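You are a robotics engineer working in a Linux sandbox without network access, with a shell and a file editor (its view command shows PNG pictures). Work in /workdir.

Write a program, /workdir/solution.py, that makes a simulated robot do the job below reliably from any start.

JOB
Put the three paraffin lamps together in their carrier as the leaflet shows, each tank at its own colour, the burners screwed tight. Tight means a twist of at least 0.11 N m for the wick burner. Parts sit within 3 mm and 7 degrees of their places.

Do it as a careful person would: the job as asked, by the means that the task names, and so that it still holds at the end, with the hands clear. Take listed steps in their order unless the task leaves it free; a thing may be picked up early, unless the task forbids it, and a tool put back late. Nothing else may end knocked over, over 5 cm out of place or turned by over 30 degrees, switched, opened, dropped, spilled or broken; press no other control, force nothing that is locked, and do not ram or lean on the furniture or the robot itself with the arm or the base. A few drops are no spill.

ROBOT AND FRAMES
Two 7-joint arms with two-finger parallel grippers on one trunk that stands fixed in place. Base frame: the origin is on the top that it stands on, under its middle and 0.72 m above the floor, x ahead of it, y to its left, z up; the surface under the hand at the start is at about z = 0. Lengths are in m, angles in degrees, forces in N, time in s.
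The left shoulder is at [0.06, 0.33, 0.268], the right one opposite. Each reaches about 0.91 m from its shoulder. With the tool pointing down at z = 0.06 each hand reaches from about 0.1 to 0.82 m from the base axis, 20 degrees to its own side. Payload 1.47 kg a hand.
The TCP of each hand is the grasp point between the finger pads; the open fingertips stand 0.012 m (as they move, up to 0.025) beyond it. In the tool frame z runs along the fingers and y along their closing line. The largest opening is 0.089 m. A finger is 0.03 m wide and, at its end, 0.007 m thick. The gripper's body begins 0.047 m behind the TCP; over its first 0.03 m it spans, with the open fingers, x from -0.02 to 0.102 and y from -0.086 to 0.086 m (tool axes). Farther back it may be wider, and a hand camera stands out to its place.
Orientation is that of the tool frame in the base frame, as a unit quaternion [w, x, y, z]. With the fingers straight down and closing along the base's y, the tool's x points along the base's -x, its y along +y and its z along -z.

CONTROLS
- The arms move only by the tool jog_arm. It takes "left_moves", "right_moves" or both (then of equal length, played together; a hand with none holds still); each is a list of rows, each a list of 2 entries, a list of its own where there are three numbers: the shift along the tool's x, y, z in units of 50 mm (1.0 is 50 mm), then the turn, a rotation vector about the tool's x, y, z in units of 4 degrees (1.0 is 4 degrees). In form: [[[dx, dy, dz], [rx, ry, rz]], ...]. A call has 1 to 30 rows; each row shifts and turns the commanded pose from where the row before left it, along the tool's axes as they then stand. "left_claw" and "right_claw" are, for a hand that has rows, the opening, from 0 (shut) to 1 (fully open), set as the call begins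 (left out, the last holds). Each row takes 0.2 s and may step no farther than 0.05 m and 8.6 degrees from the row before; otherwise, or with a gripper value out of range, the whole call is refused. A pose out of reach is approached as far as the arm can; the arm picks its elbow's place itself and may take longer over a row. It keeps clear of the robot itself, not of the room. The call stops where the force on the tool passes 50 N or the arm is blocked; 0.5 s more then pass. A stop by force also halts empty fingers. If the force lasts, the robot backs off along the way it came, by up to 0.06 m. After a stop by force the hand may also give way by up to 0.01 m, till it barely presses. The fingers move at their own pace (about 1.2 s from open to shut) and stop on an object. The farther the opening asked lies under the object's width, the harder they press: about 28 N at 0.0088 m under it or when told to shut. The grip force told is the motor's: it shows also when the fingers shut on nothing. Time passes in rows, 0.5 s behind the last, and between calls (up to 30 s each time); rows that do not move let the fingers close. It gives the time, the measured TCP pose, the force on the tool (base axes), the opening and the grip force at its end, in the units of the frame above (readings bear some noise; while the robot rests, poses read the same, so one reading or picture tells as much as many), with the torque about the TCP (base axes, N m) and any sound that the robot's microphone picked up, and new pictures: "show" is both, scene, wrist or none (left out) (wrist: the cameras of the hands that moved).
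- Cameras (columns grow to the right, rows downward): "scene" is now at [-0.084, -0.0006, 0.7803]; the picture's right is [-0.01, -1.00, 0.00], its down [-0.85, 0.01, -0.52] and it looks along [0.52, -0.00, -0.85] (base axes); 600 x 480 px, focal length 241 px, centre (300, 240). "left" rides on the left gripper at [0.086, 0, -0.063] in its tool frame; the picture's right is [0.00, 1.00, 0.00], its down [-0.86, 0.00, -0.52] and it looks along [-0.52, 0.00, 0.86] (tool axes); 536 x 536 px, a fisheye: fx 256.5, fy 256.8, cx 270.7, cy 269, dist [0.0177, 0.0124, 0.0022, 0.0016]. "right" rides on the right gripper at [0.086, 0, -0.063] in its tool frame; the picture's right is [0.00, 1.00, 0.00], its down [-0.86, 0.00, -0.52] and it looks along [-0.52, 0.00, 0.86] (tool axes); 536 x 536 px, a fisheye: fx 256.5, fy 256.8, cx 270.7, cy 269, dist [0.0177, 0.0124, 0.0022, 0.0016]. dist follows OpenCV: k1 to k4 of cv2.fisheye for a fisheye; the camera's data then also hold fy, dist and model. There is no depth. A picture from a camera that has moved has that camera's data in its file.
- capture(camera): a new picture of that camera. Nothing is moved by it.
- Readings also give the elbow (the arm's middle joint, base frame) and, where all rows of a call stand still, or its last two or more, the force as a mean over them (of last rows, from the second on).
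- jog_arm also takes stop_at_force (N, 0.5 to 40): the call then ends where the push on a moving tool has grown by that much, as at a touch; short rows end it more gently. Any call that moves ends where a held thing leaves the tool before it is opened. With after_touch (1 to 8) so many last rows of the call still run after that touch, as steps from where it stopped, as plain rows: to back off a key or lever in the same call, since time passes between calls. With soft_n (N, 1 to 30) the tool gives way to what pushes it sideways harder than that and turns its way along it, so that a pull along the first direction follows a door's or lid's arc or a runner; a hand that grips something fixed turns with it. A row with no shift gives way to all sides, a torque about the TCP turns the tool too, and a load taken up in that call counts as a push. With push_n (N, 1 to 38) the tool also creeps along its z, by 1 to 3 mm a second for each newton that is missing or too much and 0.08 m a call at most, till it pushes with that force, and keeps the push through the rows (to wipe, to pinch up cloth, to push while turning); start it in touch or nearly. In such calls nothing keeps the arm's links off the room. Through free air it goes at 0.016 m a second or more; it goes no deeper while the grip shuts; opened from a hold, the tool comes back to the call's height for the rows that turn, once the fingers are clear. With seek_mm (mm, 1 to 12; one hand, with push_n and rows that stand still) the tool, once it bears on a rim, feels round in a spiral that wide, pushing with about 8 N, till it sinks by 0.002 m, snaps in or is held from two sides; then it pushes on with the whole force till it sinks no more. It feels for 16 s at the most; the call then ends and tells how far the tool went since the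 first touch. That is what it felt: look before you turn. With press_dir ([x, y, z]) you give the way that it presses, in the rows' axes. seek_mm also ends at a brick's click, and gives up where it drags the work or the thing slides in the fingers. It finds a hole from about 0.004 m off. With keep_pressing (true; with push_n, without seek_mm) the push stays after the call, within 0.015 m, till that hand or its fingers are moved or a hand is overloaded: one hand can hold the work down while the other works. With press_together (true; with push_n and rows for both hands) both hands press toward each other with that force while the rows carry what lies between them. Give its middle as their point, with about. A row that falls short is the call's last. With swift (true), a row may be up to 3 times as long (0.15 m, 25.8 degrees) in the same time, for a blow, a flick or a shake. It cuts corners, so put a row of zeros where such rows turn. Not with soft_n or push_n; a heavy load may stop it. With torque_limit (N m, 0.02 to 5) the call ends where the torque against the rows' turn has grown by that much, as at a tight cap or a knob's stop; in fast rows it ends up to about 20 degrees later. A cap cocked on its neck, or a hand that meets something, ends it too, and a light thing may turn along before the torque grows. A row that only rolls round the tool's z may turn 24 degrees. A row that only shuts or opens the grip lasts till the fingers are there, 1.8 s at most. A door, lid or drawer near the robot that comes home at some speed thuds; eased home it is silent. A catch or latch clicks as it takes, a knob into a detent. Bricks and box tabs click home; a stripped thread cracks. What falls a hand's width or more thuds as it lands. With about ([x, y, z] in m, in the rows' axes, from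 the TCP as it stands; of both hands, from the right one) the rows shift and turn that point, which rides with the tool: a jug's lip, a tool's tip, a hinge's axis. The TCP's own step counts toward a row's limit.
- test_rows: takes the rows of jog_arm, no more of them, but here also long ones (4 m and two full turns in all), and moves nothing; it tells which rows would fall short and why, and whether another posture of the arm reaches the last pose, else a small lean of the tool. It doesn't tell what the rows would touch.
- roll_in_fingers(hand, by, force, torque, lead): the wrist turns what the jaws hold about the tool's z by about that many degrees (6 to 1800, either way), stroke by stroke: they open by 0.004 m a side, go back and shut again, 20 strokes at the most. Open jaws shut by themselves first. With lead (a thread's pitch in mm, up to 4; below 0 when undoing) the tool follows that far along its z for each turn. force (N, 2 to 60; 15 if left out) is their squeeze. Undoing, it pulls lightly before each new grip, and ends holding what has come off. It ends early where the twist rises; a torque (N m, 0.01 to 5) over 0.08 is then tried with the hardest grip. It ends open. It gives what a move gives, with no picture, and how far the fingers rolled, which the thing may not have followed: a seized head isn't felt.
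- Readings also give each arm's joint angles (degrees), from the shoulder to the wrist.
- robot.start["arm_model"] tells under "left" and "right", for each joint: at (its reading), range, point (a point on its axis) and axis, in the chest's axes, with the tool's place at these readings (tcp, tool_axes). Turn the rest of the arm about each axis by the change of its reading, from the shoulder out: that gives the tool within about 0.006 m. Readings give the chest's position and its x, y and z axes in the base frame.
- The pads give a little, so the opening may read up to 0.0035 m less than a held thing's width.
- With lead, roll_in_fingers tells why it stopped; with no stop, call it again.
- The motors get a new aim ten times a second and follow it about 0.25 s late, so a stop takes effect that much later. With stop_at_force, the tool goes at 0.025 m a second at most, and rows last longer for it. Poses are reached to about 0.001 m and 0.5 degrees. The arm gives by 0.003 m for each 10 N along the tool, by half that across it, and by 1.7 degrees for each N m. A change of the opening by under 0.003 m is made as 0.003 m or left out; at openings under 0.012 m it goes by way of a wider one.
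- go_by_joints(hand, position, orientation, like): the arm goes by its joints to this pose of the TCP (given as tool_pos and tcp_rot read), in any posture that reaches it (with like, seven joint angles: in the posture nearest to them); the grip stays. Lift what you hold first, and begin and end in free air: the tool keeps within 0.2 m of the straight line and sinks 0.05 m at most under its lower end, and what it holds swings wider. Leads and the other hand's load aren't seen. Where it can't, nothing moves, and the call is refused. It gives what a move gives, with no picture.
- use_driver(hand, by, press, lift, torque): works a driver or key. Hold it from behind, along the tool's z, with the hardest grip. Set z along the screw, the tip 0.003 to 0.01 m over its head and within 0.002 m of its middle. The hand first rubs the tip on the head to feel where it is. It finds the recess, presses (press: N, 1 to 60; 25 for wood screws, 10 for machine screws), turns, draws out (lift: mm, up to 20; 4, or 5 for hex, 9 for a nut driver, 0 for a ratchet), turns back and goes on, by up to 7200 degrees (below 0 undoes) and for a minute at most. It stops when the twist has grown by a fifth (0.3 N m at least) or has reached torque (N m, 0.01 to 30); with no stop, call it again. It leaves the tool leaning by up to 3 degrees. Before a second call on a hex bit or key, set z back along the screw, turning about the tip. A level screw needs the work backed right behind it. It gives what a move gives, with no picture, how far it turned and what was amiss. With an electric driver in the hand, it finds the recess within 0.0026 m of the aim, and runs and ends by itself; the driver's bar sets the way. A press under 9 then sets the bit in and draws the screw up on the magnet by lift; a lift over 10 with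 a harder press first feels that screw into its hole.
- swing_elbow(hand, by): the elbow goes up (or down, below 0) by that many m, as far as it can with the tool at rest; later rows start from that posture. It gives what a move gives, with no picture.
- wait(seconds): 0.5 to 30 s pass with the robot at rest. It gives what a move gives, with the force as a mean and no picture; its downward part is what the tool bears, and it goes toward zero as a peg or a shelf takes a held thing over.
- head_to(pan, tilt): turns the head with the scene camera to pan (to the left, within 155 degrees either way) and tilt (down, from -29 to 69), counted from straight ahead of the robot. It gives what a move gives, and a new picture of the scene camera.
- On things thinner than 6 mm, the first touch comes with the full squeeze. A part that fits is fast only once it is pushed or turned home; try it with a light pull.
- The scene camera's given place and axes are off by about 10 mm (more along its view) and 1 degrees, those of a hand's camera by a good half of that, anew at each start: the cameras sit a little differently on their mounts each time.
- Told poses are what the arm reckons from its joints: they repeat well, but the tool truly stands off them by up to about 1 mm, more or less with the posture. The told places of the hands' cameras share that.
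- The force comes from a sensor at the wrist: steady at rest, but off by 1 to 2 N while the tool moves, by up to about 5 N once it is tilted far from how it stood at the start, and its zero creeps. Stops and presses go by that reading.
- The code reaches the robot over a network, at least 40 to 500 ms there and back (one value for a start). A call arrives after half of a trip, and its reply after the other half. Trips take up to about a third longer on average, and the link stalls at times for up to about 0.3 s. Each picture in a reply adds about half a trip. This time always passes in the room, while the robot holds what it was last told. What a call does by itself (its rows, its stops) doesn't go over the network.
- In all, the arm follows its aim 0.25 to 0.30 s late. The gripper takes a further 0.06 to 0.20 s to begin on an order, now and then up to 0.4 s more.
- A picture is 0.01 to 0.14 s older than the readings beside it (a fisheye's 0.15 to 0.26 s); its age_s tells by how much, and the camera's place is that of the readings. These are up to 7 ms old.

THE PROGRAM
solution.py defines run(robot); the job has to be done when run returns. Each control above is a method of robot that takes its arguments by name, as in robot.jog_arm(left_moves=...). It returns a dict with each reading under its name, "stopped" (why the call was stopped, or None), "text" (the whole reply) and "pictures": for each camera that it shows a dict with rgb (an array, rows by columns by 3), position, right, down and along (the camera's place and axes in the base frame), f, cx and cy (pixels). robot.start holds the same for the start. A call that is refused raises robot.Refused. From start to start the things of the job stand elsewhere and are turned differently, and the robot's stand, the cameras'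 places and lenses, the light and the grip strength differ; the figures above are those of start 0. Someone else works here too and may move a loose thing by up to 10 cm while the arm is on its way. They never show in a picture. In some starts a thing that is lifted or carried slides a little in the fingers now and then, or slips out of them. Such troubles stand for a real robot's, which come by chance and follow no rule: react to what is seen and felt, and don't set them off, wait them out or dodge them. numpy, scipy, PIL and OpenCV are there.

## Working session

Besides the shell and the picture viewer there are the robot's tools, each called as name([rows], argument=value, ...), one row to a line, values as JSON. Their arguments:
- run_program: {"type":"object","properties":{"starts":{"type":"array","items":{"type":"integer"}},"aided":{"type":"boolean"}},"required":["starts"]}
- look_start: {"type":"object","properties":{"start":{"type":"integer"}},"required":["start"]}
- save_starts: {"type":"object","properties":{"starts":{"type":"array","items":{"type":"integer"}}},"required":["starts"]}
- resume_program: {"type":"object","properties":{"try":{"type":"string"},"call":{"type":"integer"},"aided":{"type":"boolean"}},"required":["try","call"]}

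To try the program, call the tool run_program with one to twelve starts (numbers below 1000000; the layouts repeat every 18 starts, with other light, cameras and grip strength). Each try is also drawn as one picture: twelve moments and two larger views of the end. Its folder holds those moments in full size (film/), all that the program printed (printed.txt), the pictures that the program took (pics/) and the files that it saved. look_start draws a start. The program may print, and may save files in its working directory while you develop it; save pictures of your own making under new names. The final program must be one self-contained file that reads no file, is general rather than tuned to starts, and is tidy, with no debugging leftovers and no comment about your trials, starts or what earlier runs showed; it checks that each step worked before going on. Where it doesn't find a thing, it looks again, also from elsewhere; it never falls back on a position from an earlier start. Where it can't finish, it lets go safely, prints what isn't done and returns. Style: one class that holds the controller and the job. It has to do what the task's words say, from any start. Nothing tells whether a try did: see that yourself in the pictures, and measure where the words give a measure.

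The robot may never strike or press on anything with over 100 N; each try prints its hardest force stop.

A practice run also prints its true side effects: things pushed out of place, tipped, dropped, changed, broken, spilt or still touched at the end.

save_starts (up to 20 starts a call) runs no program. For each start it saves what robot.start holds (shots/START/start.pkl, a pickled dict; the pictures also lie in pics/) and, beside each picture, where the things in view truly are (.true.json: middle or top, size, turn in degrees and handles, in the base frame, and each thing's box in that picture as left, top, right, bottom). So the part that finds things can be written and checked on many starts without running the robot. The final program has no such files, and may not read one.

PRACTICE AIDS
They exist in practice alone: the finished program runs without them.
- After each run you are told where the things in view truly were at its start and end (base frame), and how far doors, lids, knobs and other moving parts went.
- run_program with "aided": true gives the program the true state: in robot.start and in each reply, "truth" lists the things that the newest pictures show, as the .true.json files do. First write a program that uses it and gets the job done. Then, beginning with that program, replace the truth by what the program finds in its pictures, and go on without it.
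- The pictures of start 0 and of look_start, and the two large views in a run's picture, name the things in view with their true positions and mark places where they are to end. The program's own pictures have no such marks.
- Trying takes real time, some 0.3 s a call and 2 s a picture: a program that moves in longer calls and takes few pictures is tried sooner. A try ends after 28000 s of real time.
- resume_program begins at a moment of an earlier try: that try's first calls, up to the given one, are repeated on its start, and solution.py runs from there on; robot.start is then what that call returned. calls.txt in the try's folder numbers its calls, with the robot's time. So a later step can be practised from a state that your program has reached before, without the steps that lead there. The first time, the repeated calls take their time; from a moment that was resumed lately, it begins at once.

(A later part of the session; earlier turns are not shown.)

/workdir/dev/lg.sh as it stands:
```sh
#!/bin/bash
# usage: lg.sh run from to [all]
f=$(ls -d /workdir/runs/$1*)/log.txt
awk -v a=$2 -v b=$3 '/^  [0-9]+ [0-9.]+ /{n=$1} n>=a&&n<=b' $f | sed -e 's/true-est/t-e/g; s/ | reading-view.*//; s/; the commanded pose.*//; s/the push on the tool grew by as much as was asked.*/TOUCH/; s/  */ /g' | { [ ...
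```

```bash
cd /workdir; cat runs/021_start132/log.txt | cut -c1-250; ls runs/021_start132 runs/021_start132/pics; sed -n 240,265p src/c_motion.py; W=200 dev/lg.sh 021_start140 255 662
```

```text
  1 2.1 jog_ l [0.4543, -0.0888, 0.3296] [43, 21, 5, 74, -2, 86, -132] w 0.089 F [-0.5, 0.3, -0.1]    
  2 3.1 jog_ r [0.3548, -0.5332, 0.3302] [-55, -25, 16, 123, 7, 81, 139] w 0.089 F [0.0, -0.1, 0.3]    
  3 7.9 jog_ r [0.4193, -0.1991, 0.3296] [-55, -40, 53, 117, 32, 90, 171] w 0.088 F [-1.0, -5.9, -0.2]    
  4 9.7 go_b l [0.5013, 0.1127, 0.4793] [63, 6, -38, 71, -1, 98, -132] w 0.089 F [-0.2, -0.3, 0.0]    
  5 11.7 go_b l [0.4851, 0.3506, 0.5165] [89, -10, -84, 68, -2, 110, -131] w 0.089 F [-0.2, 0.1, -0.1]    
** NOROUTE 5 right
[ 90.  -8. -88.  68.   0. 110. 171.]
runs/021_start132:
calls.txt
film
film.png
log.txt
pics
printed.txt
snaps.pkl
solution.py

runs/021_start132/pics:
000_left.json
000_left.png
000_right.json
000_right.png
000_scene.json
000_scene.png
        lifts = np.r_[0.06, 0.06, 0.15, 0.15, self.random.uniform(0.03, 0.3, samples)]
        seeds = start + shares[:, None] * (goal - start) + 5 * spread[:, None] * self.random.normal(size=(len(shares), 7))
        goals = self.links(arm, seeds)[:, 7] @ arm.tool
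        for pose, share, wide, lift in zip(goals, shares, spread, lifts):
            line = blend(ends[0], ends[1], share)
            axis = np.cross(pose[:3, 2], line[:3, 2])
            pose[:] = nudge(np.r_[0, 0, 0, unit(axis) * np.radians(angle(pose[:3, 2], line[:3, 2]))]) @ pose
            pose[:3, 3] = line[:3, 3] + lift * UP + wide * self.random.normal(size=3) * [1, 1, 0]
        postures, reached = self.solve(arm, goals, seeds)
        nodes = np.vstack([start, goal, postures[reached & (gaps(postures)[0].min(1) > 0.01)]])
        lengths = np.linalg.norm((nodes[:, None] - nodes) * [1, 1, 1, 1, 0.7, 0.7, 0.3], axis=2) + 0.3
        cleared = {(0, 1): False}
        for _ in range(4 * samples):
            for (i, j), free in cleared.items():
                if not free:
                    lengths[i, j] = lengths[j, i] = 0
            before, way = dijkstra(lengths, indices=1, return_predecessors=True)[1], [0]
            while before[way[-1]] >= 0:
                way.append(before[way[-1]])
            if len(way) == 1:
                break
            for edge in (tuple(sorted(pair)) for pair in zip(way, way[1:])):
                if edge not in cleared:
                    cleared[edge] = is_free(*nodes[list(edge)])
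                if not cleared[edge]:
                    break
BASE red tank True [0.8 -0.6 -0.0]<0.0 0.0 -0.1> like 0.38 t-e [0.4 -1.2 -0.0] tilt 0/0.0 yaw -88/-89.8
HELD reflector prior: t-e [0.3 -0.2 0.3] tilt 0/0.1 yaw -90/-89.6 | moved [0.0 0.0 0.0] foot [0.0 0.0 0.0] like 0.19 swung 0.0
LOWER reflector gap -0.1 off [-0.0 -0.2] t-e [0.7 -0.2 0.5] tilt 0/0.1 yaw -90/-90.2
INSTALL green reflector 862.0
PLAN reflector [ 0.351 -0.437 0.074] tilt 0 ('right', 'pitch', 0, 'cost 3.2', True, 'w3') cpu 0.1
SLOT 0.49 t-e [-0.9 -0.1 0.5] tilt 1/1.8 yaw -90/-90.0
PLAN reflector [ 0.348 -0.437 0.074] tilt 2 ('right', 'pitch', 0, 'cost 2.8', True, 'w3') cpu 0.1
GRASP True 0.0032 [-0.8 0.0 0.5]<0.0 0.2 0.0> t-e [0.1 0.7 -0.6] tilt 2/1.7 yaw -90/-90.0
BASE green tank True [-0.4 -0.2 0.0]<0.0 0.0 -0.0> like 0.37 t-e [0.3 -0.1 0.0] tilt 0/0.1 yaw -89/-90.1
HELD reflector prior: t-e [0.8 -0.2 -0.2] tilt 0/0.1 yaw -90/-90.0 | moved [0.0 0.0 0.0] foot [0.0 0.0 0.0] like 0.17 swung 0.0
LOWER reflector gap -0.4 off [0.0 0.9] t-e [0.6 -1.0 0.9] tilt 0/0.1 yaw -90/-90.0
INSTALL blue reflector 898.4
PLAN reflector [ 0.439 -0.437 0.074] tilt 0 ('right', 'pitch', 0, 'cost 2.8', True, 'w3') cpu 0.1
SLOT 0.44 t-e [-0.4 -0.0 0.6] tilt 2/2.3 yaw -90/-90.1
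PLAN reflector [ 0.436 -0.437 0.074] tilt 2 ('right', 'pitch', 0, 'cost 2.6', True, 'w3') cpu 0.1
GRASP True 0.0032 [-0.5 0.0 0.2]<0.0 -0.0 0.0> t-e [0.0 -0.0 -0.6] tilt 3/2.3 yaw -90/-90.2
BASE blue tank True [0.0 -0.0 0.0]<0.0 0.0 -0.0> like 0.41 t-e [0.4 0.2 -0.0] tilt 0/0.0 yaw -89/-89.9
HELD reflector prior: t-e [-0.2 0.0 -0.0] tilt 0/0.2 yaw -90/-90.0 | moved [0.0 0.0 0.0] foot [0.0 0.0 0.0] like 0.16 swung 0.0
LOWER reflector gap -0.2 off [-0.7 -0.7] t-e [0.4 -0.2 0.7] tilt 0/0.1 yaw -90/-90.0
BASE red tank True [0.5 -0.8 0.0]<0.0 0.0 0.2> like 0.51 t-e [-0.2 -0.4 -0.0] tilt 0/0.0 yaw -88/-89.6
TIPPED False t-e [0.1 0.4 0.5] tilt 0/0.0 yaw -90/-89.6
BASE green tank True [0.9 0.0 -0.0]<0.0 0.0 0.1> like 0.56 t-e [-0.6 -0.2 0.0] tilt 0/0.1 yaw -89/-89.9
TIPPED True t-e [2.7 -0.2 -0.5] tilt 5/0.0 yaw -89/-89.9
** tipped 298
TAKEOFF green False
BASE blue tank True [0.6 -0.3 0.0]<0.0 0.0 0.0> like 0.45 t-e [-1.2 0.4 -0.0] tilt 0/0.0 yaw -90/-89.9
TIPPED False t-e [-0.9 -0.6 0.5] tilt 0/0.0 yaw -90/-89.9
** RETAKE 300 green reflector
BASE green tank True [-0.9 -0.1 0.0]<0.0 0.0 -0.1> like 0.32 t-e [0.3 -0.1 0.0] tilt 0/0.1 yaw -89/-90.0
GRASP True 0.0029 [-0.7 0.0 -0.8]<0.0 -0.0 0.0> t-e [0.1 0.5 17.5] tilt 0/0.0 yaw -90/-90.0
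LOWER reflector gap 0.3 off [0.2 1.2] t-e [-0.7 -0.3 -17.8] tilt 0/0.2 yaw -90/-90.0
BASE red tank True [0.3 0.3 0.0]<0.0 0.0 0.1> like 0.51 t-e [-0.5 -0.8 -0.0] tilt 0/0.0 yaw -88/-89.6
TIPPED False t-e [-0.2 -0.0 0.5] tilt 0/0.0 yaw -90/-89.6
BASE blue tank True [-0.1 -0.1 0.0]<0.0 0.0 0.1> like 0.46 t-e [-1.1 0.5 -0.0] tilt 0/0.0 yaw -90/-89.8
TIPPED False t-e [-0.8 -0.5 0.5] tilt 0/0.0 yaw -90/-89.8
BASE green tank True [0.6 0.1 -0.0]<0.0 0.0 0.2> like 0.56 t-e [-0.3 -0.2 0.0] tilt 0/0.1 yaw -89/-89.8
TIPPED True t-e [3.0 1.7 -0.5] tilt 5/0.0 yaw -89/-89.8
** tipped 314
TAKEOFF green False
** RETAKE 314 green reflector
BASE green tank True [-0.7 -0.0 0.0]<0.0 0.0 -0.0> like 0.39 t-e [0.4 -0.1 0.0] tilt 0/0.1 yaw -89/-89.8
GRASP True 0.0029 [0.3 0.0 0.1]<0.0 0.1 0.0> t-e [-0.7 -0.2 17.5] tilt 0/0.1 yaw -90/-89.7
LOWER reflector gap -0.1 off [0.8 0.2] t-e [-0.0 1.5 -17.4] tilt 0/0.2 yaw -90/-90.2
BASE red tank True [-0.5 -0.4 0.0]<0.0 0.0 0.1> like 0.53 t-e [-0.0 -0.4 -0.0] tilt 0/0.0 yaw -88/-89.4
TIPPED False t-e [0.3 0.3 0.5] tilt 0/0.0 yaw -90/-89.4
BASE blue tank True [0.1 0.2 0.0]<0.0 0.0 0.1> like 0.46 t-e [-1.2 0.3 -0.0] tilt 0/0.0 yaw -90/-89.8
TIPPED False t-e [-0.9 -0.8 0.5] tilt 0/0.0 yaw -90/-89.8
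BASE green tank True [0.3 0.5 -0.0]<0.0 0.0 0.2> like 0.42 t-e [0.0 -0.7 0.0] tilt 0/0.1 yaw -89/-89.7
TIPPED True t-e [-2.7 0.2 -0.5] tilt 5/0.0 yaw -89/-89.7
** tipped 328
TAKEOFF green False
** RETAKE 328 green reflector
BASE green tank True [-0.3 -0.5 -0.0]<0.0 0.0 -0.0> like 0.26 t-e [0.3 -0.2 0.0] tilt 0/0.1 yaw -89/-89.7
GRASP True 0.0029 [-0.7 0.0 -0.1]<0.0 -0.2 0.0> t-e [-0.7 0.3 17.5] tilt 0/0.1 yaw -89/-89.4
LOWER reflector gap 0.0 off [0.3 0.2] t-e [0.1 0.5 -17.5] tilt 1/0.3 yaw -89/-89.4
BASE red tank True [0.1 -0.1 0.0]<0.0 0.0 0.1> like 0.50 t-e [-0.1 -0.3 -0.0] tilt 0/0.0 yaw -88/-89.3
TIPPED False t-e [0.2 0.3 0.5] tilt 0/0.0 yaw -90/-89.3
BASE blue tank True [-0.2 -0.0 0.0]<0.0 0.0 0.1> like 0.47 t-e [-1.1 0.3 -0.0] tilt 0/0.0 yaw -90/-89.7
TIPPED False t-e [-0.8 -0.8 0.5] tilt 0/0.0 yaw -90/-89.7
BASE green tank True [-0.4 0.3 0.0]<0.0 0.0 0.1> like 0.52 t-e [0.7 -0.5 0.0] tilt 0/0.1 yaw -89/-89.5
TIPPED False t-e [-1.0 0.3 0.5] tilt 2/0.0 yaw -89/-89.5
INSTALL red chimney 1020.6
PLAN chimney [ 0.35 -0.353 0.048] tilt 0 ('right', 'pitch', 0, 'cost 2.8', True, 'w30') cpu 0.3
IDENT chimney 0.73 t-e [-0.4 0.1 -0.1] tilt 0/0.0 yaw -90/-90.0
PLAN chimney [ 0.349 -0.353 0.048] tilt 0 ('right', 'pitch', 0, 'cost 2.8', True, 'w30') cpu 0.2
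GRASP True 0.0307 [-0.0 0.0 0.7]<-0.0 -0.1 0.0> t-e [-0.1 -0.2 0.1] tilt 1/0.2 yaw -90/-90.0
BASE red tank True [-0.7 -0.2 0.0]<0.0 0.0 0.0> like 0.25 t-e [0.6 -0.2 -0.0] tilt 0/0.0 yaw -88/-89.3
HELD chimney prior: t-e [0.3 0.2 0.3] tilt 0/0.1 yaw -30/-29.4 | moved [-0.2 0.1 -0.5] foot [-0.2 0.1 -0.5] like 0.50 swung 0.0
LOWER chimney gap 1.1 off [-0.0 -0.1] t-e [-0.1 -0.0 -1.1] tilt 0/0.1 yaw -32/-28.9
CONFIRM red chimney True [-0.2 0.2 0.0]<-0.0 -0.0 60.0> like 0.50 t-e [-0.1 -0.1 -0.0] tilt 0/0.0 yaw -32/-89.3
INSTALL green chimney 1061.5
PLAN chimney [ 0.525 -0.448 0.04 ] tilt 0 ('right', 'pitch', 0, 'cost 2.7', True, 'w30') cpu 0.3
IDENT chimney 0.66 t-e [-0.2 -0.7 0.1] tilt 0/0.0 yaw 126/-90.0
PLAN chimney [ 0.525 -0.448 0.04 ] tilt 0 ('right', 'pitch', 0, 'cost 2.5', True, 'w30') cpu 0.2
GRASP True 0.0304 [0.5 0.0 0.1]<0.0 0.1 0.0> t-e [0.7 0.5 -0.1] tilt 0/0.1 yaw 126/-90.0
BASE green tank True [-0.4 -0.1 0.0]<0.0 0.0 0.1> like 0.36 t-e [1.1 -0.4 0.0] tilt 0/0.1 yaw -89/-89.5
HELD chimney prior: t-e [0.5 0.2 0.1] tilt 1/0.2 yaw -173/-29.3 | moved [0.3 0.0 -0.5] foot [0.3 0.0 -0.5] like 0.55 swung 0.0
LOWER chimney gap 0.5 off [1.1 0.6] t-e [-0.3 0.2 -0.5] tilt 0/0.4 yaw -174/-29.9
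CONFIRM green chimney True [0.0 0.4 0.0]<-0.1 0.0 60.0> like 0.49 t-e [0.4 0.7 0.0] tilt 0/0.0 yaw -174/-89.5
INSTALL blue chimney 1103.0
PLAN chimney [ 0.599 -0.528 0.041] tilt 0 ('right', 'pitch', 0, 'cost 3.1', True, 'w30') cpu 0.2
IDENT chimney 0.64 t-e [0.2 -0.1 -0.3] tilt 0/0.0 yaw 37/-90.0
PLAN chimney [ 0.599 -0.529 0.04 ] tilt 0 ('right', 'pitch', 0, 'cost 2.9', True, 'w30') cpu 0.2
GRASP True 0.0312 [-0.5 0.0 0.2]<0.0 -0.3 0.0> t-e [-0.2 -0.3 0.3] tilt 0/0.2 yaw 37/-90.0
** STOPPED 388 jog_arm stopped in row 5 (right hand): the held thing left the tool; the comma
** LOST 389 chimney
** SEARCH 390 {'chimney': 1}
** -> 395 {}
INSTALL blue chimney 1138.0
PLAN chimney [ 0.623 -0.589 0.024] tilt 98 ('right', 'pitch', -130, 'cost 14.2', False, 'w30') cpu 9.6
IDENT chimney 0.65 t-e [-2.2 -2.3 0.6] tilt 98/98.5 yaw -24/-205.6
PLAN chimney [ 0.625 -0.589 0.022] tilt 98 ('right', 'pitch', -130, 'cost 15.4', False, 'w30') cpu 3.8
GRASP False 0.04 False False
** MISSED 401 chimney
INSTALL blue chimney 1167.5
PLAN chimney [ 0.625 -0.589 0.022] tilt 98 ('right', 'pitch', -120, 'cost 17.8', False, 'w30') cpu 9.1
IDENT chimney 0.66 t-e [0.2 -3.8 -2.3] tilt 98/95.0 yaw -24/-207.9
PLAN chimney [ 0.623 -0.587 0.024] tilt 95 ('right', 'pitch', -110, 'cost 14.6', False, 'w30') cpu 5.2
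GRASP True 0.0312 [-0.8 0.0 0.2]<0.0 -0.3 -0.0> t-e [-2.1 -0.2 3.0] tilt 98/95.0 yaw -26/-205.8
HELD chimney prior: t-e [-2.6 0.1 3.4] tilt 102/98.1 yaw -85/-201.1 | moved [-0.1 -0.0 -2.1] foot [-0.1 -0.0 -2.1] like 0.42 swung 0.0
LOWER chimney gap 7.1 off [-0.2 0.8] t-e [-2.8 -0.8 -4.6] tilt 101/97.8 yaw -86/-200.7
** rim 413 chimney 7
INSTALL blue chimney 1207.8
PLAN chimney [ 0.568 -0.447 0.03 ] tilt 98 ('right', 'pitch', -50, 'cost 9.5', False, 'w30') cpu 1.6
IDENT chimney 0.72 t-e [-0.0 -0.8 -2.1] tilt 98/94.9 yaw -84/-264.7
PLAN chimney [ 0.564 -0.44 0.024] tilt 95 ('right', 'pitch', -40, 'cost 8.6', False, 'w30') cpu 1.1
IDENT chimney 0.71 t-e [-0.6 -0.5 -1.3] tilt 98/95.5 yaw -84/-264.2
PLAN chimney [ 0.564 -0.441 0.023] tilt 95 ('right', 'pitch', -50, 'cost 8.2', False, 'w30') cpu 1.3
GRASP True 0.0312 [0.7 0.0 0.7]<-0.0 0.1 0.0> t-e [-1.3 -0.4 0.5] tilt 98/95.5 yaw -83/-263.4
HELD chimney prior: t-e [-0.6 -1.9 0.7] tilt 3/0.0 yaw 90/-270.0 | moved [0.4 -0.0 -0.9] foot [0.4 -0.0 -0.9] like 0.48 swung 0.0
LOWER chimney gap 1.3 off [0.6 -0.7] t-e [1.5 -1.3 -0.3] tilt 3/0.2 yaw 90/-270.0
INSTALL blue chimney 1254.4
PLAN chimney [ 0.568 -0.449 0.041] tilt 0 ('right', 'pitch', 0, 'cost 4.3', True, 'w30') cpu 0.2
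IDENT chimney 0.71 t-e [-0.7 -0.4 -0.4] tilt 0/0.0 yaw 90/-90.0
PLAN chimney [ 0.569 -0.451 0.04 ] tilt 0 ('right', 'pitch', 0, 'cost 2.8', True, 'w30') cpu 0.2
GRASP True 0.0304 [-0.4 0.0 0.4]<0.0 -0.0 -0.0> t-e [0.0 0.2 0.4] tilt 1/0.0 yaw 90/-90.0
BASE blue tank True [-0.6 0.4 0.0]<0.0 0.0 -0.0> like 0.48 t-e [-0.5 -0.0 -0.0] tilt 0/0.0 yaw -90/-89.7
HELD chimney prior: t-e [0.2 0.2 0.0] tilt 1/0.2 yaw 150/-29.8 | moved [0.6 0.0 -0.2] foot [0.6 0.0 -0.2] like 0.38 swung 0.0
LOWER chimney gap 17.7 off [-0.3 0.1] t-e [-0.1 -0.1 0.2] tilt 1/0.4 yaw 150/-29.7
** rim 447 chimney 18
BASE blue tank True [-0.6 0.1 0.0]<0.0 0.0 -0.0> like 0.49 t-e [0.2 -0.1 -0.0] tilt 0/0.0 yaw -90/-89.8
HELD chimney prior: t-e [-0.5 0.3 0.5] tilt 1/0.4 yaw 150/-29.7 | moved [0.6 0.1 -0.3] foot [0.6 0.1 -0.3] like 0.43 swung 0.0
LOWER chimney gap 18.1 off [0.4 -0.5] t-e [-0.1 -0.6 -0.1] tilt 1/0.5 yaw 150/-29.7
** rim 451 chimney 18
BASE blue tank True [-0.6 0.3 0.0]<0.0 0.0 -0.1> like 0.50 t-e [0.7 -0.4 -0.0] tilt 0/0.0 yaw -90/-89.8
HELD chimney prior: t-e [-0.4 -0.6 0.2] tilt 1/0.5 yaw 150/-29.8 | moved [0.9 0.0 0.8] foot [0.9 0.0 0.8] like 0.39 swung 0.0
LOWER chimney gap 18.1 off [0.3 0.2] t-e [0.7 -0.3 -0.1] tilt 1/0.3 yaw 150/-29.7
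** rim 455 chimney 18
BASE blue tank True [-0.5 -0.1 0.0]<0.0 0.0 -0.0> like 0.48 t-e [1.2 -0.3 -0.0] tilt 0/0.0 yaw -90/-89.9
HELD chimney prior: t-e [-1.2 -0.2 -0.2] tilt 1/0.3 yaw 150/-29.7 | moved [-0.5 0.0 -1.0] foot [-0.5 0.0 -1.0] like 0.43 swung 0.0
LOWER chimney gap 16.3 off [-0.7 0.6] t-e [3.7 -1.2 -0.4] tilt 5/0.2 yaw 149/-29.7
** rim 459 chimney 16
BASE blue tank True [-0.4 -0.1 0.0]<0.0 0.0 -0.0> like 0.50 t-e [1.6 -0.2 -0.0] tilt 0/0.0 yaw -90/-89.9
HELD chimney prior: t-e [-3.0 -1.1 1.1] tilt 5/0.2 yaw 149/-29.7 | moved [0.8 0.1 0.8] foot [0.8 0.1 0.8] like 0.38 swung 0.0
LOWER chimney gap 17.8 off [0.1 0.4] t-e [1.1 -0.6 0.2] tilt 1/0.3 yaw 148/-29.7
** rim 463 chimney 18
BASE blue tank True [-0.5 -0.0 0.0]<0.0 0.0 -0.0> like 0.51 t-e [2.1 -0.2 -0.0] tilt 0/0.0 yaw -90/-89.9
HELD chimney prior: t-e [-1.2 -0.5 0.2] tilt 1/0.3 yaw 148/-29.7 | moved [0.4 0.0 0.8] foot [0.4 0.0 0.8] like 0.38 swung 0.0
LOWER chimney gap 22.5 off [-0.5 0.4] t-e [1.8 -0.2 0.5] tilt 1/0.0 yaw 148/-29.8
** rim 467 chimney 23
BASE blue tank True [-0.4 -0.1 0.0]<0.0 0.0 -0.0> like 0.50 t-e [3.6 -0.1 -0.0] tilt 0/0.0 yaw -90/-89.9
HELD chimney prior: t-e [-2.5 -0.9 -1.1] tilt 1/0.1 yaw 148/-29.8 | moved [0.4 -0.0 0.4] foot [0.4 -0.0 0.4] like 0.38 swung 0.0
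LOWER chimney gap 16.3 off [0.1 0.4] t-e [2.7 -0.3 1.6] tilt 1/0.1 yaw 147/-30.3
** rim 473 chimney 16
BASE blue tank True [-0.1 -0.2 0.0]<0.0 0.0 -0.0> like 0.52 t-e [3.6 0.1 -0.0] tilt 0/0.0 yaw -90/-90.0
HELD chimney prior: t-e [-2.3 0.2 -0.8] tilt 1/0.1 yaw 147/-30.3 | moved [-0.2 0.0 -0.2] foot [-0.2 0.0 -0.2] like 0.38 swung 0.0
LOWER chimney gap 17.4 off [0.2 0.1] t-e [1.8 -0.2 0.6] tilt 1/0.1 yaw 148/-29.8
** rim 477 chimney 17
BASE blue tank True [-0.4 0.2 0.0]<0.0 0.0 -0.0> like 0.48 t-e [4.1 -0.1 -0.0] tilt 0/0.0 yaw -90/-90.0
HELD chimney prior: t-e [-1.8 -0.8 -1.3] tilt 0/0.4 yaw 148/-29.8 | moved [-0.1 0.0 0.1] foot [-0.1 0.0 0.1] like 0.40 swung 0.0
LOWER chimney gap 16.9 off [-0.4 -0.2] t-e [3.5 -0.3 1.0] tilt 2/0.3 yaw 147/-29.8
** rim 481 chimney 17
BASE blue tank True [-0.6 -0.1 0.0]<0.0 0.0 0.0> like 0.45 t-e [3.7 -1.0 -0.0] tilt 0/0.0 yaw -90/-90.0
HELD chimney prior: t-e [-3.9 -1.1 -1.0] tilt 2/0.3 yaw 147/-29.8 | moved [-0.7 0.0 -1.6] foot [-0.7 0.0 -1.6] like 0.43 swung 0.0
LOWER chimney gap 18.8 off [1.1 0.0] t-e [1.0 -0.7 -0.8] tilt 0/0.4 yaw 146/-30.3
** rim 485 chimney 19
BASE blue tank True [-0.6 0.3 0.0]<0.0 0.0 -0.0> like 0.48 t-e [4.3 -1.3 -0.0] tilt 0/0.0 yaw -90/-90.0
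HELD chimney prior: t-e [-1.3 -0.7 0.5] tilt 0/0.4 yaw 146/-30.3 | moved [0.8 0.0 1.2] foot [0.8 0.0 1.2] like 0.38 swung 0.0
LOWER chimney gap 17.3 off [-1.0 -0.4] t-e [3.3 -0.4 0.7] tilt 2/0.4 yaw 146/-30.2
** rim 489 chimney 17
BASE blue tank True [-0.4 -0.2 0.0]<0.0 0.0 -0.0> like 0.44 t-e [4.7 -1.1 -0.0] tilt 0/0.0 yaw -90/-90.1
HELD chimney prior: t-e [-3.6 -0.3 -0.9] tilt 2/0.3 yaw 146/-30.3 | moved [-0.7 0.0 -1.5] foot [-0.7 0.0 -1.5] like 0.45 swung 0.0
LOWER chimney gap 18.9 off [0.4 0.1] t-e [2.2 -0.5 -0.9] tilt 2/0.1 yaw 146/-30.5
** rim 493 chimney 19
BASE blue tank True [-0.3 -0.1 0.0]<0.0 0.0 -0.0> like 0.46 t-e [5.0 -0.9 -0.0] tilt 0/0.0 yaw -90/-90.1
HELD chimney prior: t-e [-3.1 -1.1 0.9] tilt 2/0.1 yaw 146/-30.5 | moved [0.2 -0.0 -0.2] foot [0.2 -0.0 -0.2] like 0.44 swung 0.0
LOWER chimney gap 19.0 off [0.6 0.2] t-e [2.3 -0.9 -1.0] tilt 0/0.1 yaw 146/-29.9
** rim 499 chimney 19
BASE blue tank True [-0.3 -0.2 0.0]<0.0 0.0 -0.0> like 0.46 t-e [5.4 -0.8 -0.0] tilt 0/0.0 yaw -90/-90.2
HELD chimney prior: t-e [-2.1 -0.7 1.2] tilt 0/0.1 yaw 146/-29.9 | moved [-0.3 0.0 -0.5] foot [-0.3 0.0 -0.5] like 0.46 swung 0.0
LOWER chimney gap 26.7 off [-0.5 -0.9] t-e [1.2 -0.5 -1.8] tilt 0/0.4 yaw 146/-30.2
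** rim 503 chimney 27
BASE blue tank True [-0.5 -0.1 0.0]<0.0 0.0 -0.0> like 0.46 t-e [5.8 -0.6 -0.0] tilt 0/0.0 yaw -90/-90.2
HELD chimney prior: t-e [-2.0 -0.8 1.1] tilt 0/0.4 yaw 146/-30.2 | moved [0.0 -0.0 -0.3] foot [0.0 -0.0 -0.3] like 0.43 swung 0.0
LOWER chimney gap 19.3 off [-0.4 0.1] t-e [1.3 -0.3 -1.3] tilt 0/0.1 yaw 146/-30.2
** rim 507 chimney 19
BASE blue tank True [-0.5 0.1 0.0]<0.0 0.0 -0.0> like 0.46 t-e [6.3 -0.7 -0.0] tilt 0/0.0 yaw -90/-90.2
HELD chimney prior: t-e [-1.4 -0.2 1.2] tilt 0/0.1 yaw 146/-30.2 | moved [0.1 -0.0 0.1] foot [0.1 -0.0 0.1] like 0.43 swung 0.0
LOWER chimney gap 19.7 off [1.1 -0.4] t-e [2.2 -0.2 -1.7] tilt 1/0.5 yaw 146/-30.2
** rim 511 chimney 20
BASE blue tank True [-0.3 0.3 0.0]<0.0 0.0 -0.1> like 0.43 t-e [6.5 -1.0 -0.0] tilt 0/0.0 yaw -90/-90.3
HELD chimney prior: t-e [-1.8 -0.7 1.5] tilt 1/0.4 yaw 146/-30.2 | moved [0.0 -0.0 0.0] foot [0.0 -0.0 0.0] like 0.45 swung 0.0
LOWER chimney gap 19.5 off [1.0 0.7] t-e [3.6 -0.4 -1.6] tilt 4/0.2 yaw 145/-30.2
** rim 515 chimney 20
BASE blue tank True [-0.3 -0.4 0.0]<0.0 0.0 -0.1> like 0.45 t-e [5.8 -0.6 -0.0] tilt 0/0.0 yaw -90/-90.3
HELD chimney prior: t-e [-4.1 -1.2 1.8] tilt 4/0.1 yaw 145/-30.2 | moved [0.3 0.0 0.1] foot [0.3 0.0 0.1] like 0.39 swung 0.0
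LOWER chimney gap 25.8 off [-0.4 0.3] t-e [3.3 -0.9 -0.9] tilt 2/0.1 yaw 145/-30.1
** rim 519 chimney 26
HELD chimney prior: t-e [-3.8 -1.4 1.7] tilt 2/0.1 yaw 85/-89.9 | moved [0.2 0.1 -0.1] foot [0.2 0.1 -0.1] like 0.62 swung 0.0
LOWER chimney gap 1.9 off [-0.2 0.4] t-e [1.3 -3.5 -1.3] tilt 2/0.4 yaw 85/-90.4
INSTALL blue chimney 1431.0
PLAN chimney [ 0.569 -0.45 0.042] tilt 0 ('right', 'pitch', 0, 'cost 2.9', True, 'w30') cpu 0.3
IDENT chimney 0.72 t-e [-0.9 -0.7 -0.2] tilt 0/0.0 yaw 85/-90.0
PLAN chimney [ 0.571 -0.455 0.04 ] tilt 0 ('right', 'pitch', 0, 'cost 2.9', True, 'w30') cpu 0.3
GRASP True 0.0295 [1.3 0.0 -0.1]<0.0 -0.0 -0.0> t-e [0.7 -0.8 0.2] tilt 0/0.2 yaw 85/-89.7
BASE blue tank True [0.5 0.3 0.0]<0.0 0.0 0.1> like 0.34 t-e [5.4 -0.9 -0.0] tilt 0/0.0 yaw -90/-90.3
HELD chimney prior: t-e [0.6 -0.0 0.4] tilt 0/0.2 yaw 124/-50.4 | moved [0.8 0.1 -0.8] foot [0.8 0.1 -0.8] like 0.43 swung 0.0
LOWER chimney gap 24.5 off [-0.7 0.7] t-e [0.2 -0.5 -0.6] tilt 0/0.2 yaw 125/-49.9
** rim 541 chimney 25
BASE blue tank True [0.4 0.4 0.0]<0.0 0.0 0.1> like 0.38 t-e [5.0 -1.3 -0.0] tilt 0/0.0 yaw -90/-90.2
HELD chimney prior: t-e [-0.5 -0.4 1.3] tilt 0/0.3 yaw 125/-49.9 | moved [0.7 0.1 -0.5] foot [0.7 0.1 -0.5] like 0.40 swung 0.0
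LOWER chimney gap 25.5 off [1.0 0.4] t-e [1.4 -1.0 -1.5] tilt 0/0.2 yaw 124/-50.4
** rim 545 chimney 25
BASE blue tank True [0.0 0.7 0.0]<0.0 0.0 -0.0> like 0.29 t-e [5.0 -2.0 -0.0] tilt 0/0.0 yaw -90/-90.2
HELD chimney prior: t-e [-1.0 -0.4 0.9] tilt 0/0.2 yaw 124/-50.4 | moved [0.2 0.1 -0.3] foot [0.2 0.1 -0.3] like 0.43 swung 0.0
LOWER chimney gap 26.0 off [0.7 0.4] t-e [1.0 -1.3 -2.1] tilt 0/0.2 yaw 124/-50.4
** rim 549 chimney 26
BASE blue tank True [0.0 0.3 0.0]<0.0 0.0 0.0> like 0.31 t-e [4.9 -2.3 -0.0] tilt 0/0.0 yaw -90/-90.2
HELD chimney prior: t-e [-1.6 -0.4 1.2] tilt 0/0.2 yaw 124/-50.4 | moved [0.2 0.0 -0.1] foot [0.2 0.0 -0.1] like 0.43 swung 0.0
LOWER chimney gap 25.9 off [0.2 0.7] t-e [1.4 -1.5 -2.0] tilt 0/0.4 yaw 124/-50.6
** rim 553 chimney 26
BASE blue tank True [-0.0 0.2 0.0]<0.0 0.0 0.0> like 0.34 t-e [4.9 -2.5 -0.0] tilt 0/0.0 yaw -90/-90.2
HELD chimney prior: t-e [-1.6 -0.9 2.2] tilt 0/0.5 yaw 124/-50.6 | moved [0.3 0.0 -0.0] foot [0.3 0.0 -0.0] like 0.41 swung 0.0
LOWER chimney gap 25.9 off [0.6 0.5] t-e [1.6 -1.7 -1.9] tilt 0/0.1 yaw 125/-50.2
** rim 557 chimney 26
BASE blue tank True [-0.3 0.7 -0.0]<0.0 0.0 -0.0> like 0.33 t-e [5.3 -3.2 -0.0] tilt 0/0.0 yaw -90/-90.2
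HELD chimney prior: t-e [-2.7 -0.6 2.4] tilt 0/0.1 yaw 125/-50.2 | moved [-0.1 0.0 -0.0] foot [-0.1 0.0 -0.0] like 0.46 swung 0.0
LOWER chimney gap 26.2 off [0.6 0.2] t-e [1.5 -1.8 -2.2] tilt 1/0.2 yaw 125/-50.2
** rim 561 chimney 26
BASE blue tank True [-0.4 0.4 -0.0]<0.0 0.0 -0.0> like 0.36 t-e [5.7 -3.6 -0.0] tilt 0/0.0 yaw -90/-90.2
HELD chimney prior: t-e [-1.6 -0.4 1.4] tilt 0/0.1 yaw 125/-50.2 | moved [-0.2 0.0 0.1] foot [-0.2 0.0 0.1] like 0.48 swung 0.0
LOWER chimney gap 25.3 off [0.6 0.7] t-e [1.4 -1.8 -1.3] tilt 0/0.3 yaw 124/-50.0
** rim 567 chimney 25
BASE blue tank True [-0.4 0.2 0.0]<0.0 0.0 0.1> like 0.30 t-e [6.1 -3.8 -0.0] tilt 0/0.0 yaw -90/-90.1
HELD chimney prior: t-e [-1.9 -0.6 1.4] tilt 0/0.2 yaw 124/-50.0 | moved [0.1 0.0 0.1] foot [0.1 0.0 0.1] like 0.42 swung 0.0
LOWER chimney gap 1.9 off [0.1 0.2] t-e [1.6 -2.0 -2.0] tilt 1/0.1 yaw 125/-49.9
CONFIRM blue chimney True [-0.1 -0.6 0.0]<0.0 -0.0 40.0> like 0.29 t-e [6.4 -2.8 -0.0] tilt 0/0.0 yaw 124/-90.1
BASE red tank True [0.8 0.1 0.0]<0.0 0.0 0.1> like 0.52 t-e [-0.2 -0.3 -0.0] tilt 0/0.0 yaw -89/-89.2
TIPPED False t-e [0.2 0.3 0.5] tilt 0/0.0 yaw -90/-89.2
BASE blue tank True [0.5 -0.1 -0.0]<0.0 0.0 -0.0> like 0.08 t-e [5.6 -3.7 -0.0] tilt 0/0.0 yaw -90/-90.2
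TIPPED False t-e [2.9 -3.6 -0.5] tilt 5/0.0 yaw -90/-90.2
BASE green tank True [0.2 0.6 -0.0]<0.0 0.0 0.0> like 0.26 t-e [0.9 -0.9 0.0] tilt 0/0.1 yaw -89/-89.4
TIPPED True t-e [-1.8 -0.2 -0.5] tilt 4/0.0 yaw -89/-89.4
** tipped 581
TAKEOFF green True
INSTALL None chimney 1527.7
PLAN chimney [ 0.305 -0.034 0.111] tilt 0 ('right', 'pitch', 0, 'cost 2.8', False, 'w30') cpu 0.9
IDENT chimney 0.48 t-e [0.0 0.4 0.6] tilt 0/0.0 yaw -174/-90.0
PLAN chimney [ 0.305 -0.034 0.11 ] tilt 0 ('right', 'pitch', 0, 'cost 2.4', False, 'w30') cpu 1.0
GRASP True 0.0304 [0.3 0.0 0.1]<0.0 0.3 0.0> t-e [-0.0 -0.4 -0.6] tilt 0/0.1 yaw -174/-90.0
HELD chimney prior: t-e [-0.1 -0.1 -1.0] tilt 0/0.1 yaw -154/-70.1 | moved [-0.0 0.1 -0.9] foot [-0.0 0.1 -0.9] like 0.54 swung 0.0
LOWER chimney gap 0.3 off [0.4 0.3] t-e [0.6 -0.2 -0.3] tilt 0/0.1 yaw -154/-70.1
** RETAKE 595 green reflector
BASE green tank True [0.6 -0.1 -0.0]<0.0 0.0 0.0> like 0.25 t-e [0.3 -0.9 0.0] tilt 0/0.1 yaw -89/-89.4
GRASP True 0.0029 [-0.1 0.0 -0.1]<-0.0 0.3 0.0> t-e [-0.1 0.3 17.5] tilt 1/0.2 yaw -90/-89.4
LOWER reflector gap -0.0 off [0.2 -0.0] t-e [0.4 -0.3 -17.5] tilt 0/0.2 yaw -90/-89.4
BASE red tank True [0.2 0.2 0.0]<0.0 0.0 0.1> like 0.59 t-e [-0.3 -0.6 -0.0] tilt 0/0.0 yaw -89/-89.1
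TIPPED False t-e [-0.0 -0.0 0.5] tilt 0/0.0 yaw -90/-89.1
BASE blue tank True [2.5 -0.7 -0.0]<0.0 0.0 -0.1> like 0.27 t-e [3.1 -2.9 -0.0] tilt 0/0.0 yaw -90/-90.2
TIPPED False t-e [0.4 -2.8 -0.5] tilt 5/0.0 yaw -90/-90.2
BASE green tank True [0.9 -0.1 -0.0]<0.0 0.0 0.1> like 0.58 t-e [-0.6 -0.8 0.0] tilt 0/0.1 yaw -89/-89.3
TIPPED False t-e [0.7 -0.2 0.5] tilt 2/0.0 yaw -89/-89.3
INSTALL green chimney 1587.5
PLAN chimney [0.176 0.056 0.04 ] tilt 0 ('right', 'pitch', 0, 'cost 2.4', True, 'w30') cpu 0.2
IDENT chimney 0.56 t-e [0.5 0.1 -0.4] tilt 0/0.0 yaw -154/-90.0
PLAN chimney [0.176 0.056 0.04 ] tilt 0 ('right', 'pitch', 0, 'cost 2.2', True, 'w30') cpu 0.2
GRASP True 0.0307 [-0.3 0.0 -0.0]<-0.0 -0.0 0.0> t-e [-0.5 -0.0 0.4] tilt 0/0.1 yaw -154/-89.9
BASE green tank True [-0.6 -0.1 -0.0]<0.0 0.0 0.0> like 0.60 t-e [-0.0 -0.8 0.0] tilt 0/0.1 yaw -89/-89.3
HELD chimney prior: t-e [0.2 -0.0 -0.1] tilt 0/0.2 yaw -174/-109.4 | moved [0.6 0.0 0.4] foot [0.6 0.0 0.4] like 0.41 swung 0.0
LOWER chimney gap 17.5 off [0.3 -0.1] t-e [0.2 -0.9 0.5] tilt 0/0.4 yaw -174/-109.3
** rim 621 chimney 17
BASE green tank True [-0.5 0.3 -0.0]<0.0 0.0 0.0> like 0.63 t-e [0.4 -1.1 0.0] tilt 0/0.1 yaw -89/-89.3
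HELD chimney prior: t-e [-1.3 -0.6 -0.6] tilt 0/0.4 yaw -174/-109.3 | moved [0.2 0.0 -0.4] foot [0.2 0.0 -0.4] like 0.42 swung 0.0
LOWER chimney gap 5.7 off [0.1 0.7] t-e [0.7 -0.8 0.3] tilt 1/0.4 yaw -174/-109.2
** rim 625 chimney 6
BASE green tank True [-0.1 -0.2 -0.0]<0.0 0.0 -0.0> like 0.62 t-e [0.6 -0.9 0.0] tilt 0/0.1 yaw -89/-89.3
HELD chimney prior: t-e [-0.4 -0.3 0.0] tilt 1/0.4 yaw -174/-109.2 | moved [0.5 0.0 0.6] foot [0.5 0.0 0.6] like 0.41 swung 0.0
LOWER chimney gap -0.1 off [-0.2 0.5] t-e [0.5 -1.0 0.1] tilt 1/0.3 yaw -174/-109.6
CONFIRM green chimney True [0.8 0.1 0.0]<-0.0 0.1 -20.0> like 0.52 t-e [0.9 0.2 0.0] tilt 0/0.0 yaw -174/-89.3
BASE red tank True [0.2 0.0 0.0]<0.0 0.0 0.1> like 0.57 t-e [-0.5 -0.6 -0.0] tilt 0/0.0 yaw -89/-89.0
TIPPED False t-e [-0.2 -0.1 0.5] tilt 0/0.0 yaw -90/-89.0
BASE blue tank True [1.4 -0.6 0.0]<0.0 0.0 -0.2> like 0.29 t-e [1.6 -2.4 -0.0] tilt 0/0.0 yaw -90/-90.4
TIPPED True t-e [-1.1 -2.1 -0.5] tilt 5/0.0 yaw -90/-90.4
** tipped 637
TAKEOFF blue True
INSTALL None chimney 1648.9
PLAN chimney [ 0.303 -0.13 0.111] tilt 0 ('right', 'pitch', 0, 'cost 2.9', False, 'w30') cpu 1.0
IDENT chimney 0.56 t-e [0.2 0.2 0.2] tilt 0/0.0 yaw 124/-90.0
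PLAN chimney [ 0.305 -0.131 0.111] tilt 0 ('right', 'pitch', 0, 'cost 2.7', False, 'w30') cpu 1.0
GRASP True 0.03 [-0.1 0.0 -0.8]<0.0 -0.2 -0.0> t-e [0.5 -0.6 -0.2] tilt 0/0.2 yaw 124/-90.3
HELD chimney prior: t-e [0.5 0.3 0.3] tilt 0/0.3 yaw 144/-69.8 | moved [0.3 0.0 -0.4] foot [0.3 0.0 -0.4] like 0.55 swung 0.0
LOWER chimney gap 0.1 off [0.2 -0.1] t-e [-0.3 -0.1 -0.1] tilt 0/0.3 yaw 144/-69.8
BASE green tank True [1.5 -0.5 -0.0]<0.0 0.0 0.0> like 0.53 t-e [-0.9 -0.4 0.0] tilt 0/0.1 yaw -89/-89.3
TIPPED True t-e [2.4 0.3 -0.5] tilt 5/0.0 yaw -89/-89.3
** tipped 654
TAKEOFF green True
INSTALL None chimney 1687.9
PLAN chimney [ 0.307 -0.035 0.111] tilt 0 ('right', 'pitch', 0, 'cost 2.5', False, 'w30') cpu 1.1
IDENT chimney 0.58 t-e [-0.2 0.2 -0.1] tilt 0/0.0 yaw -174/-90.0
PLAN chimney [ 0.306 -0.034 0.111] tilt 0 ('right', 'pitch', 0, 'cost 2.4', False, 'w30') cpu 1.0
```

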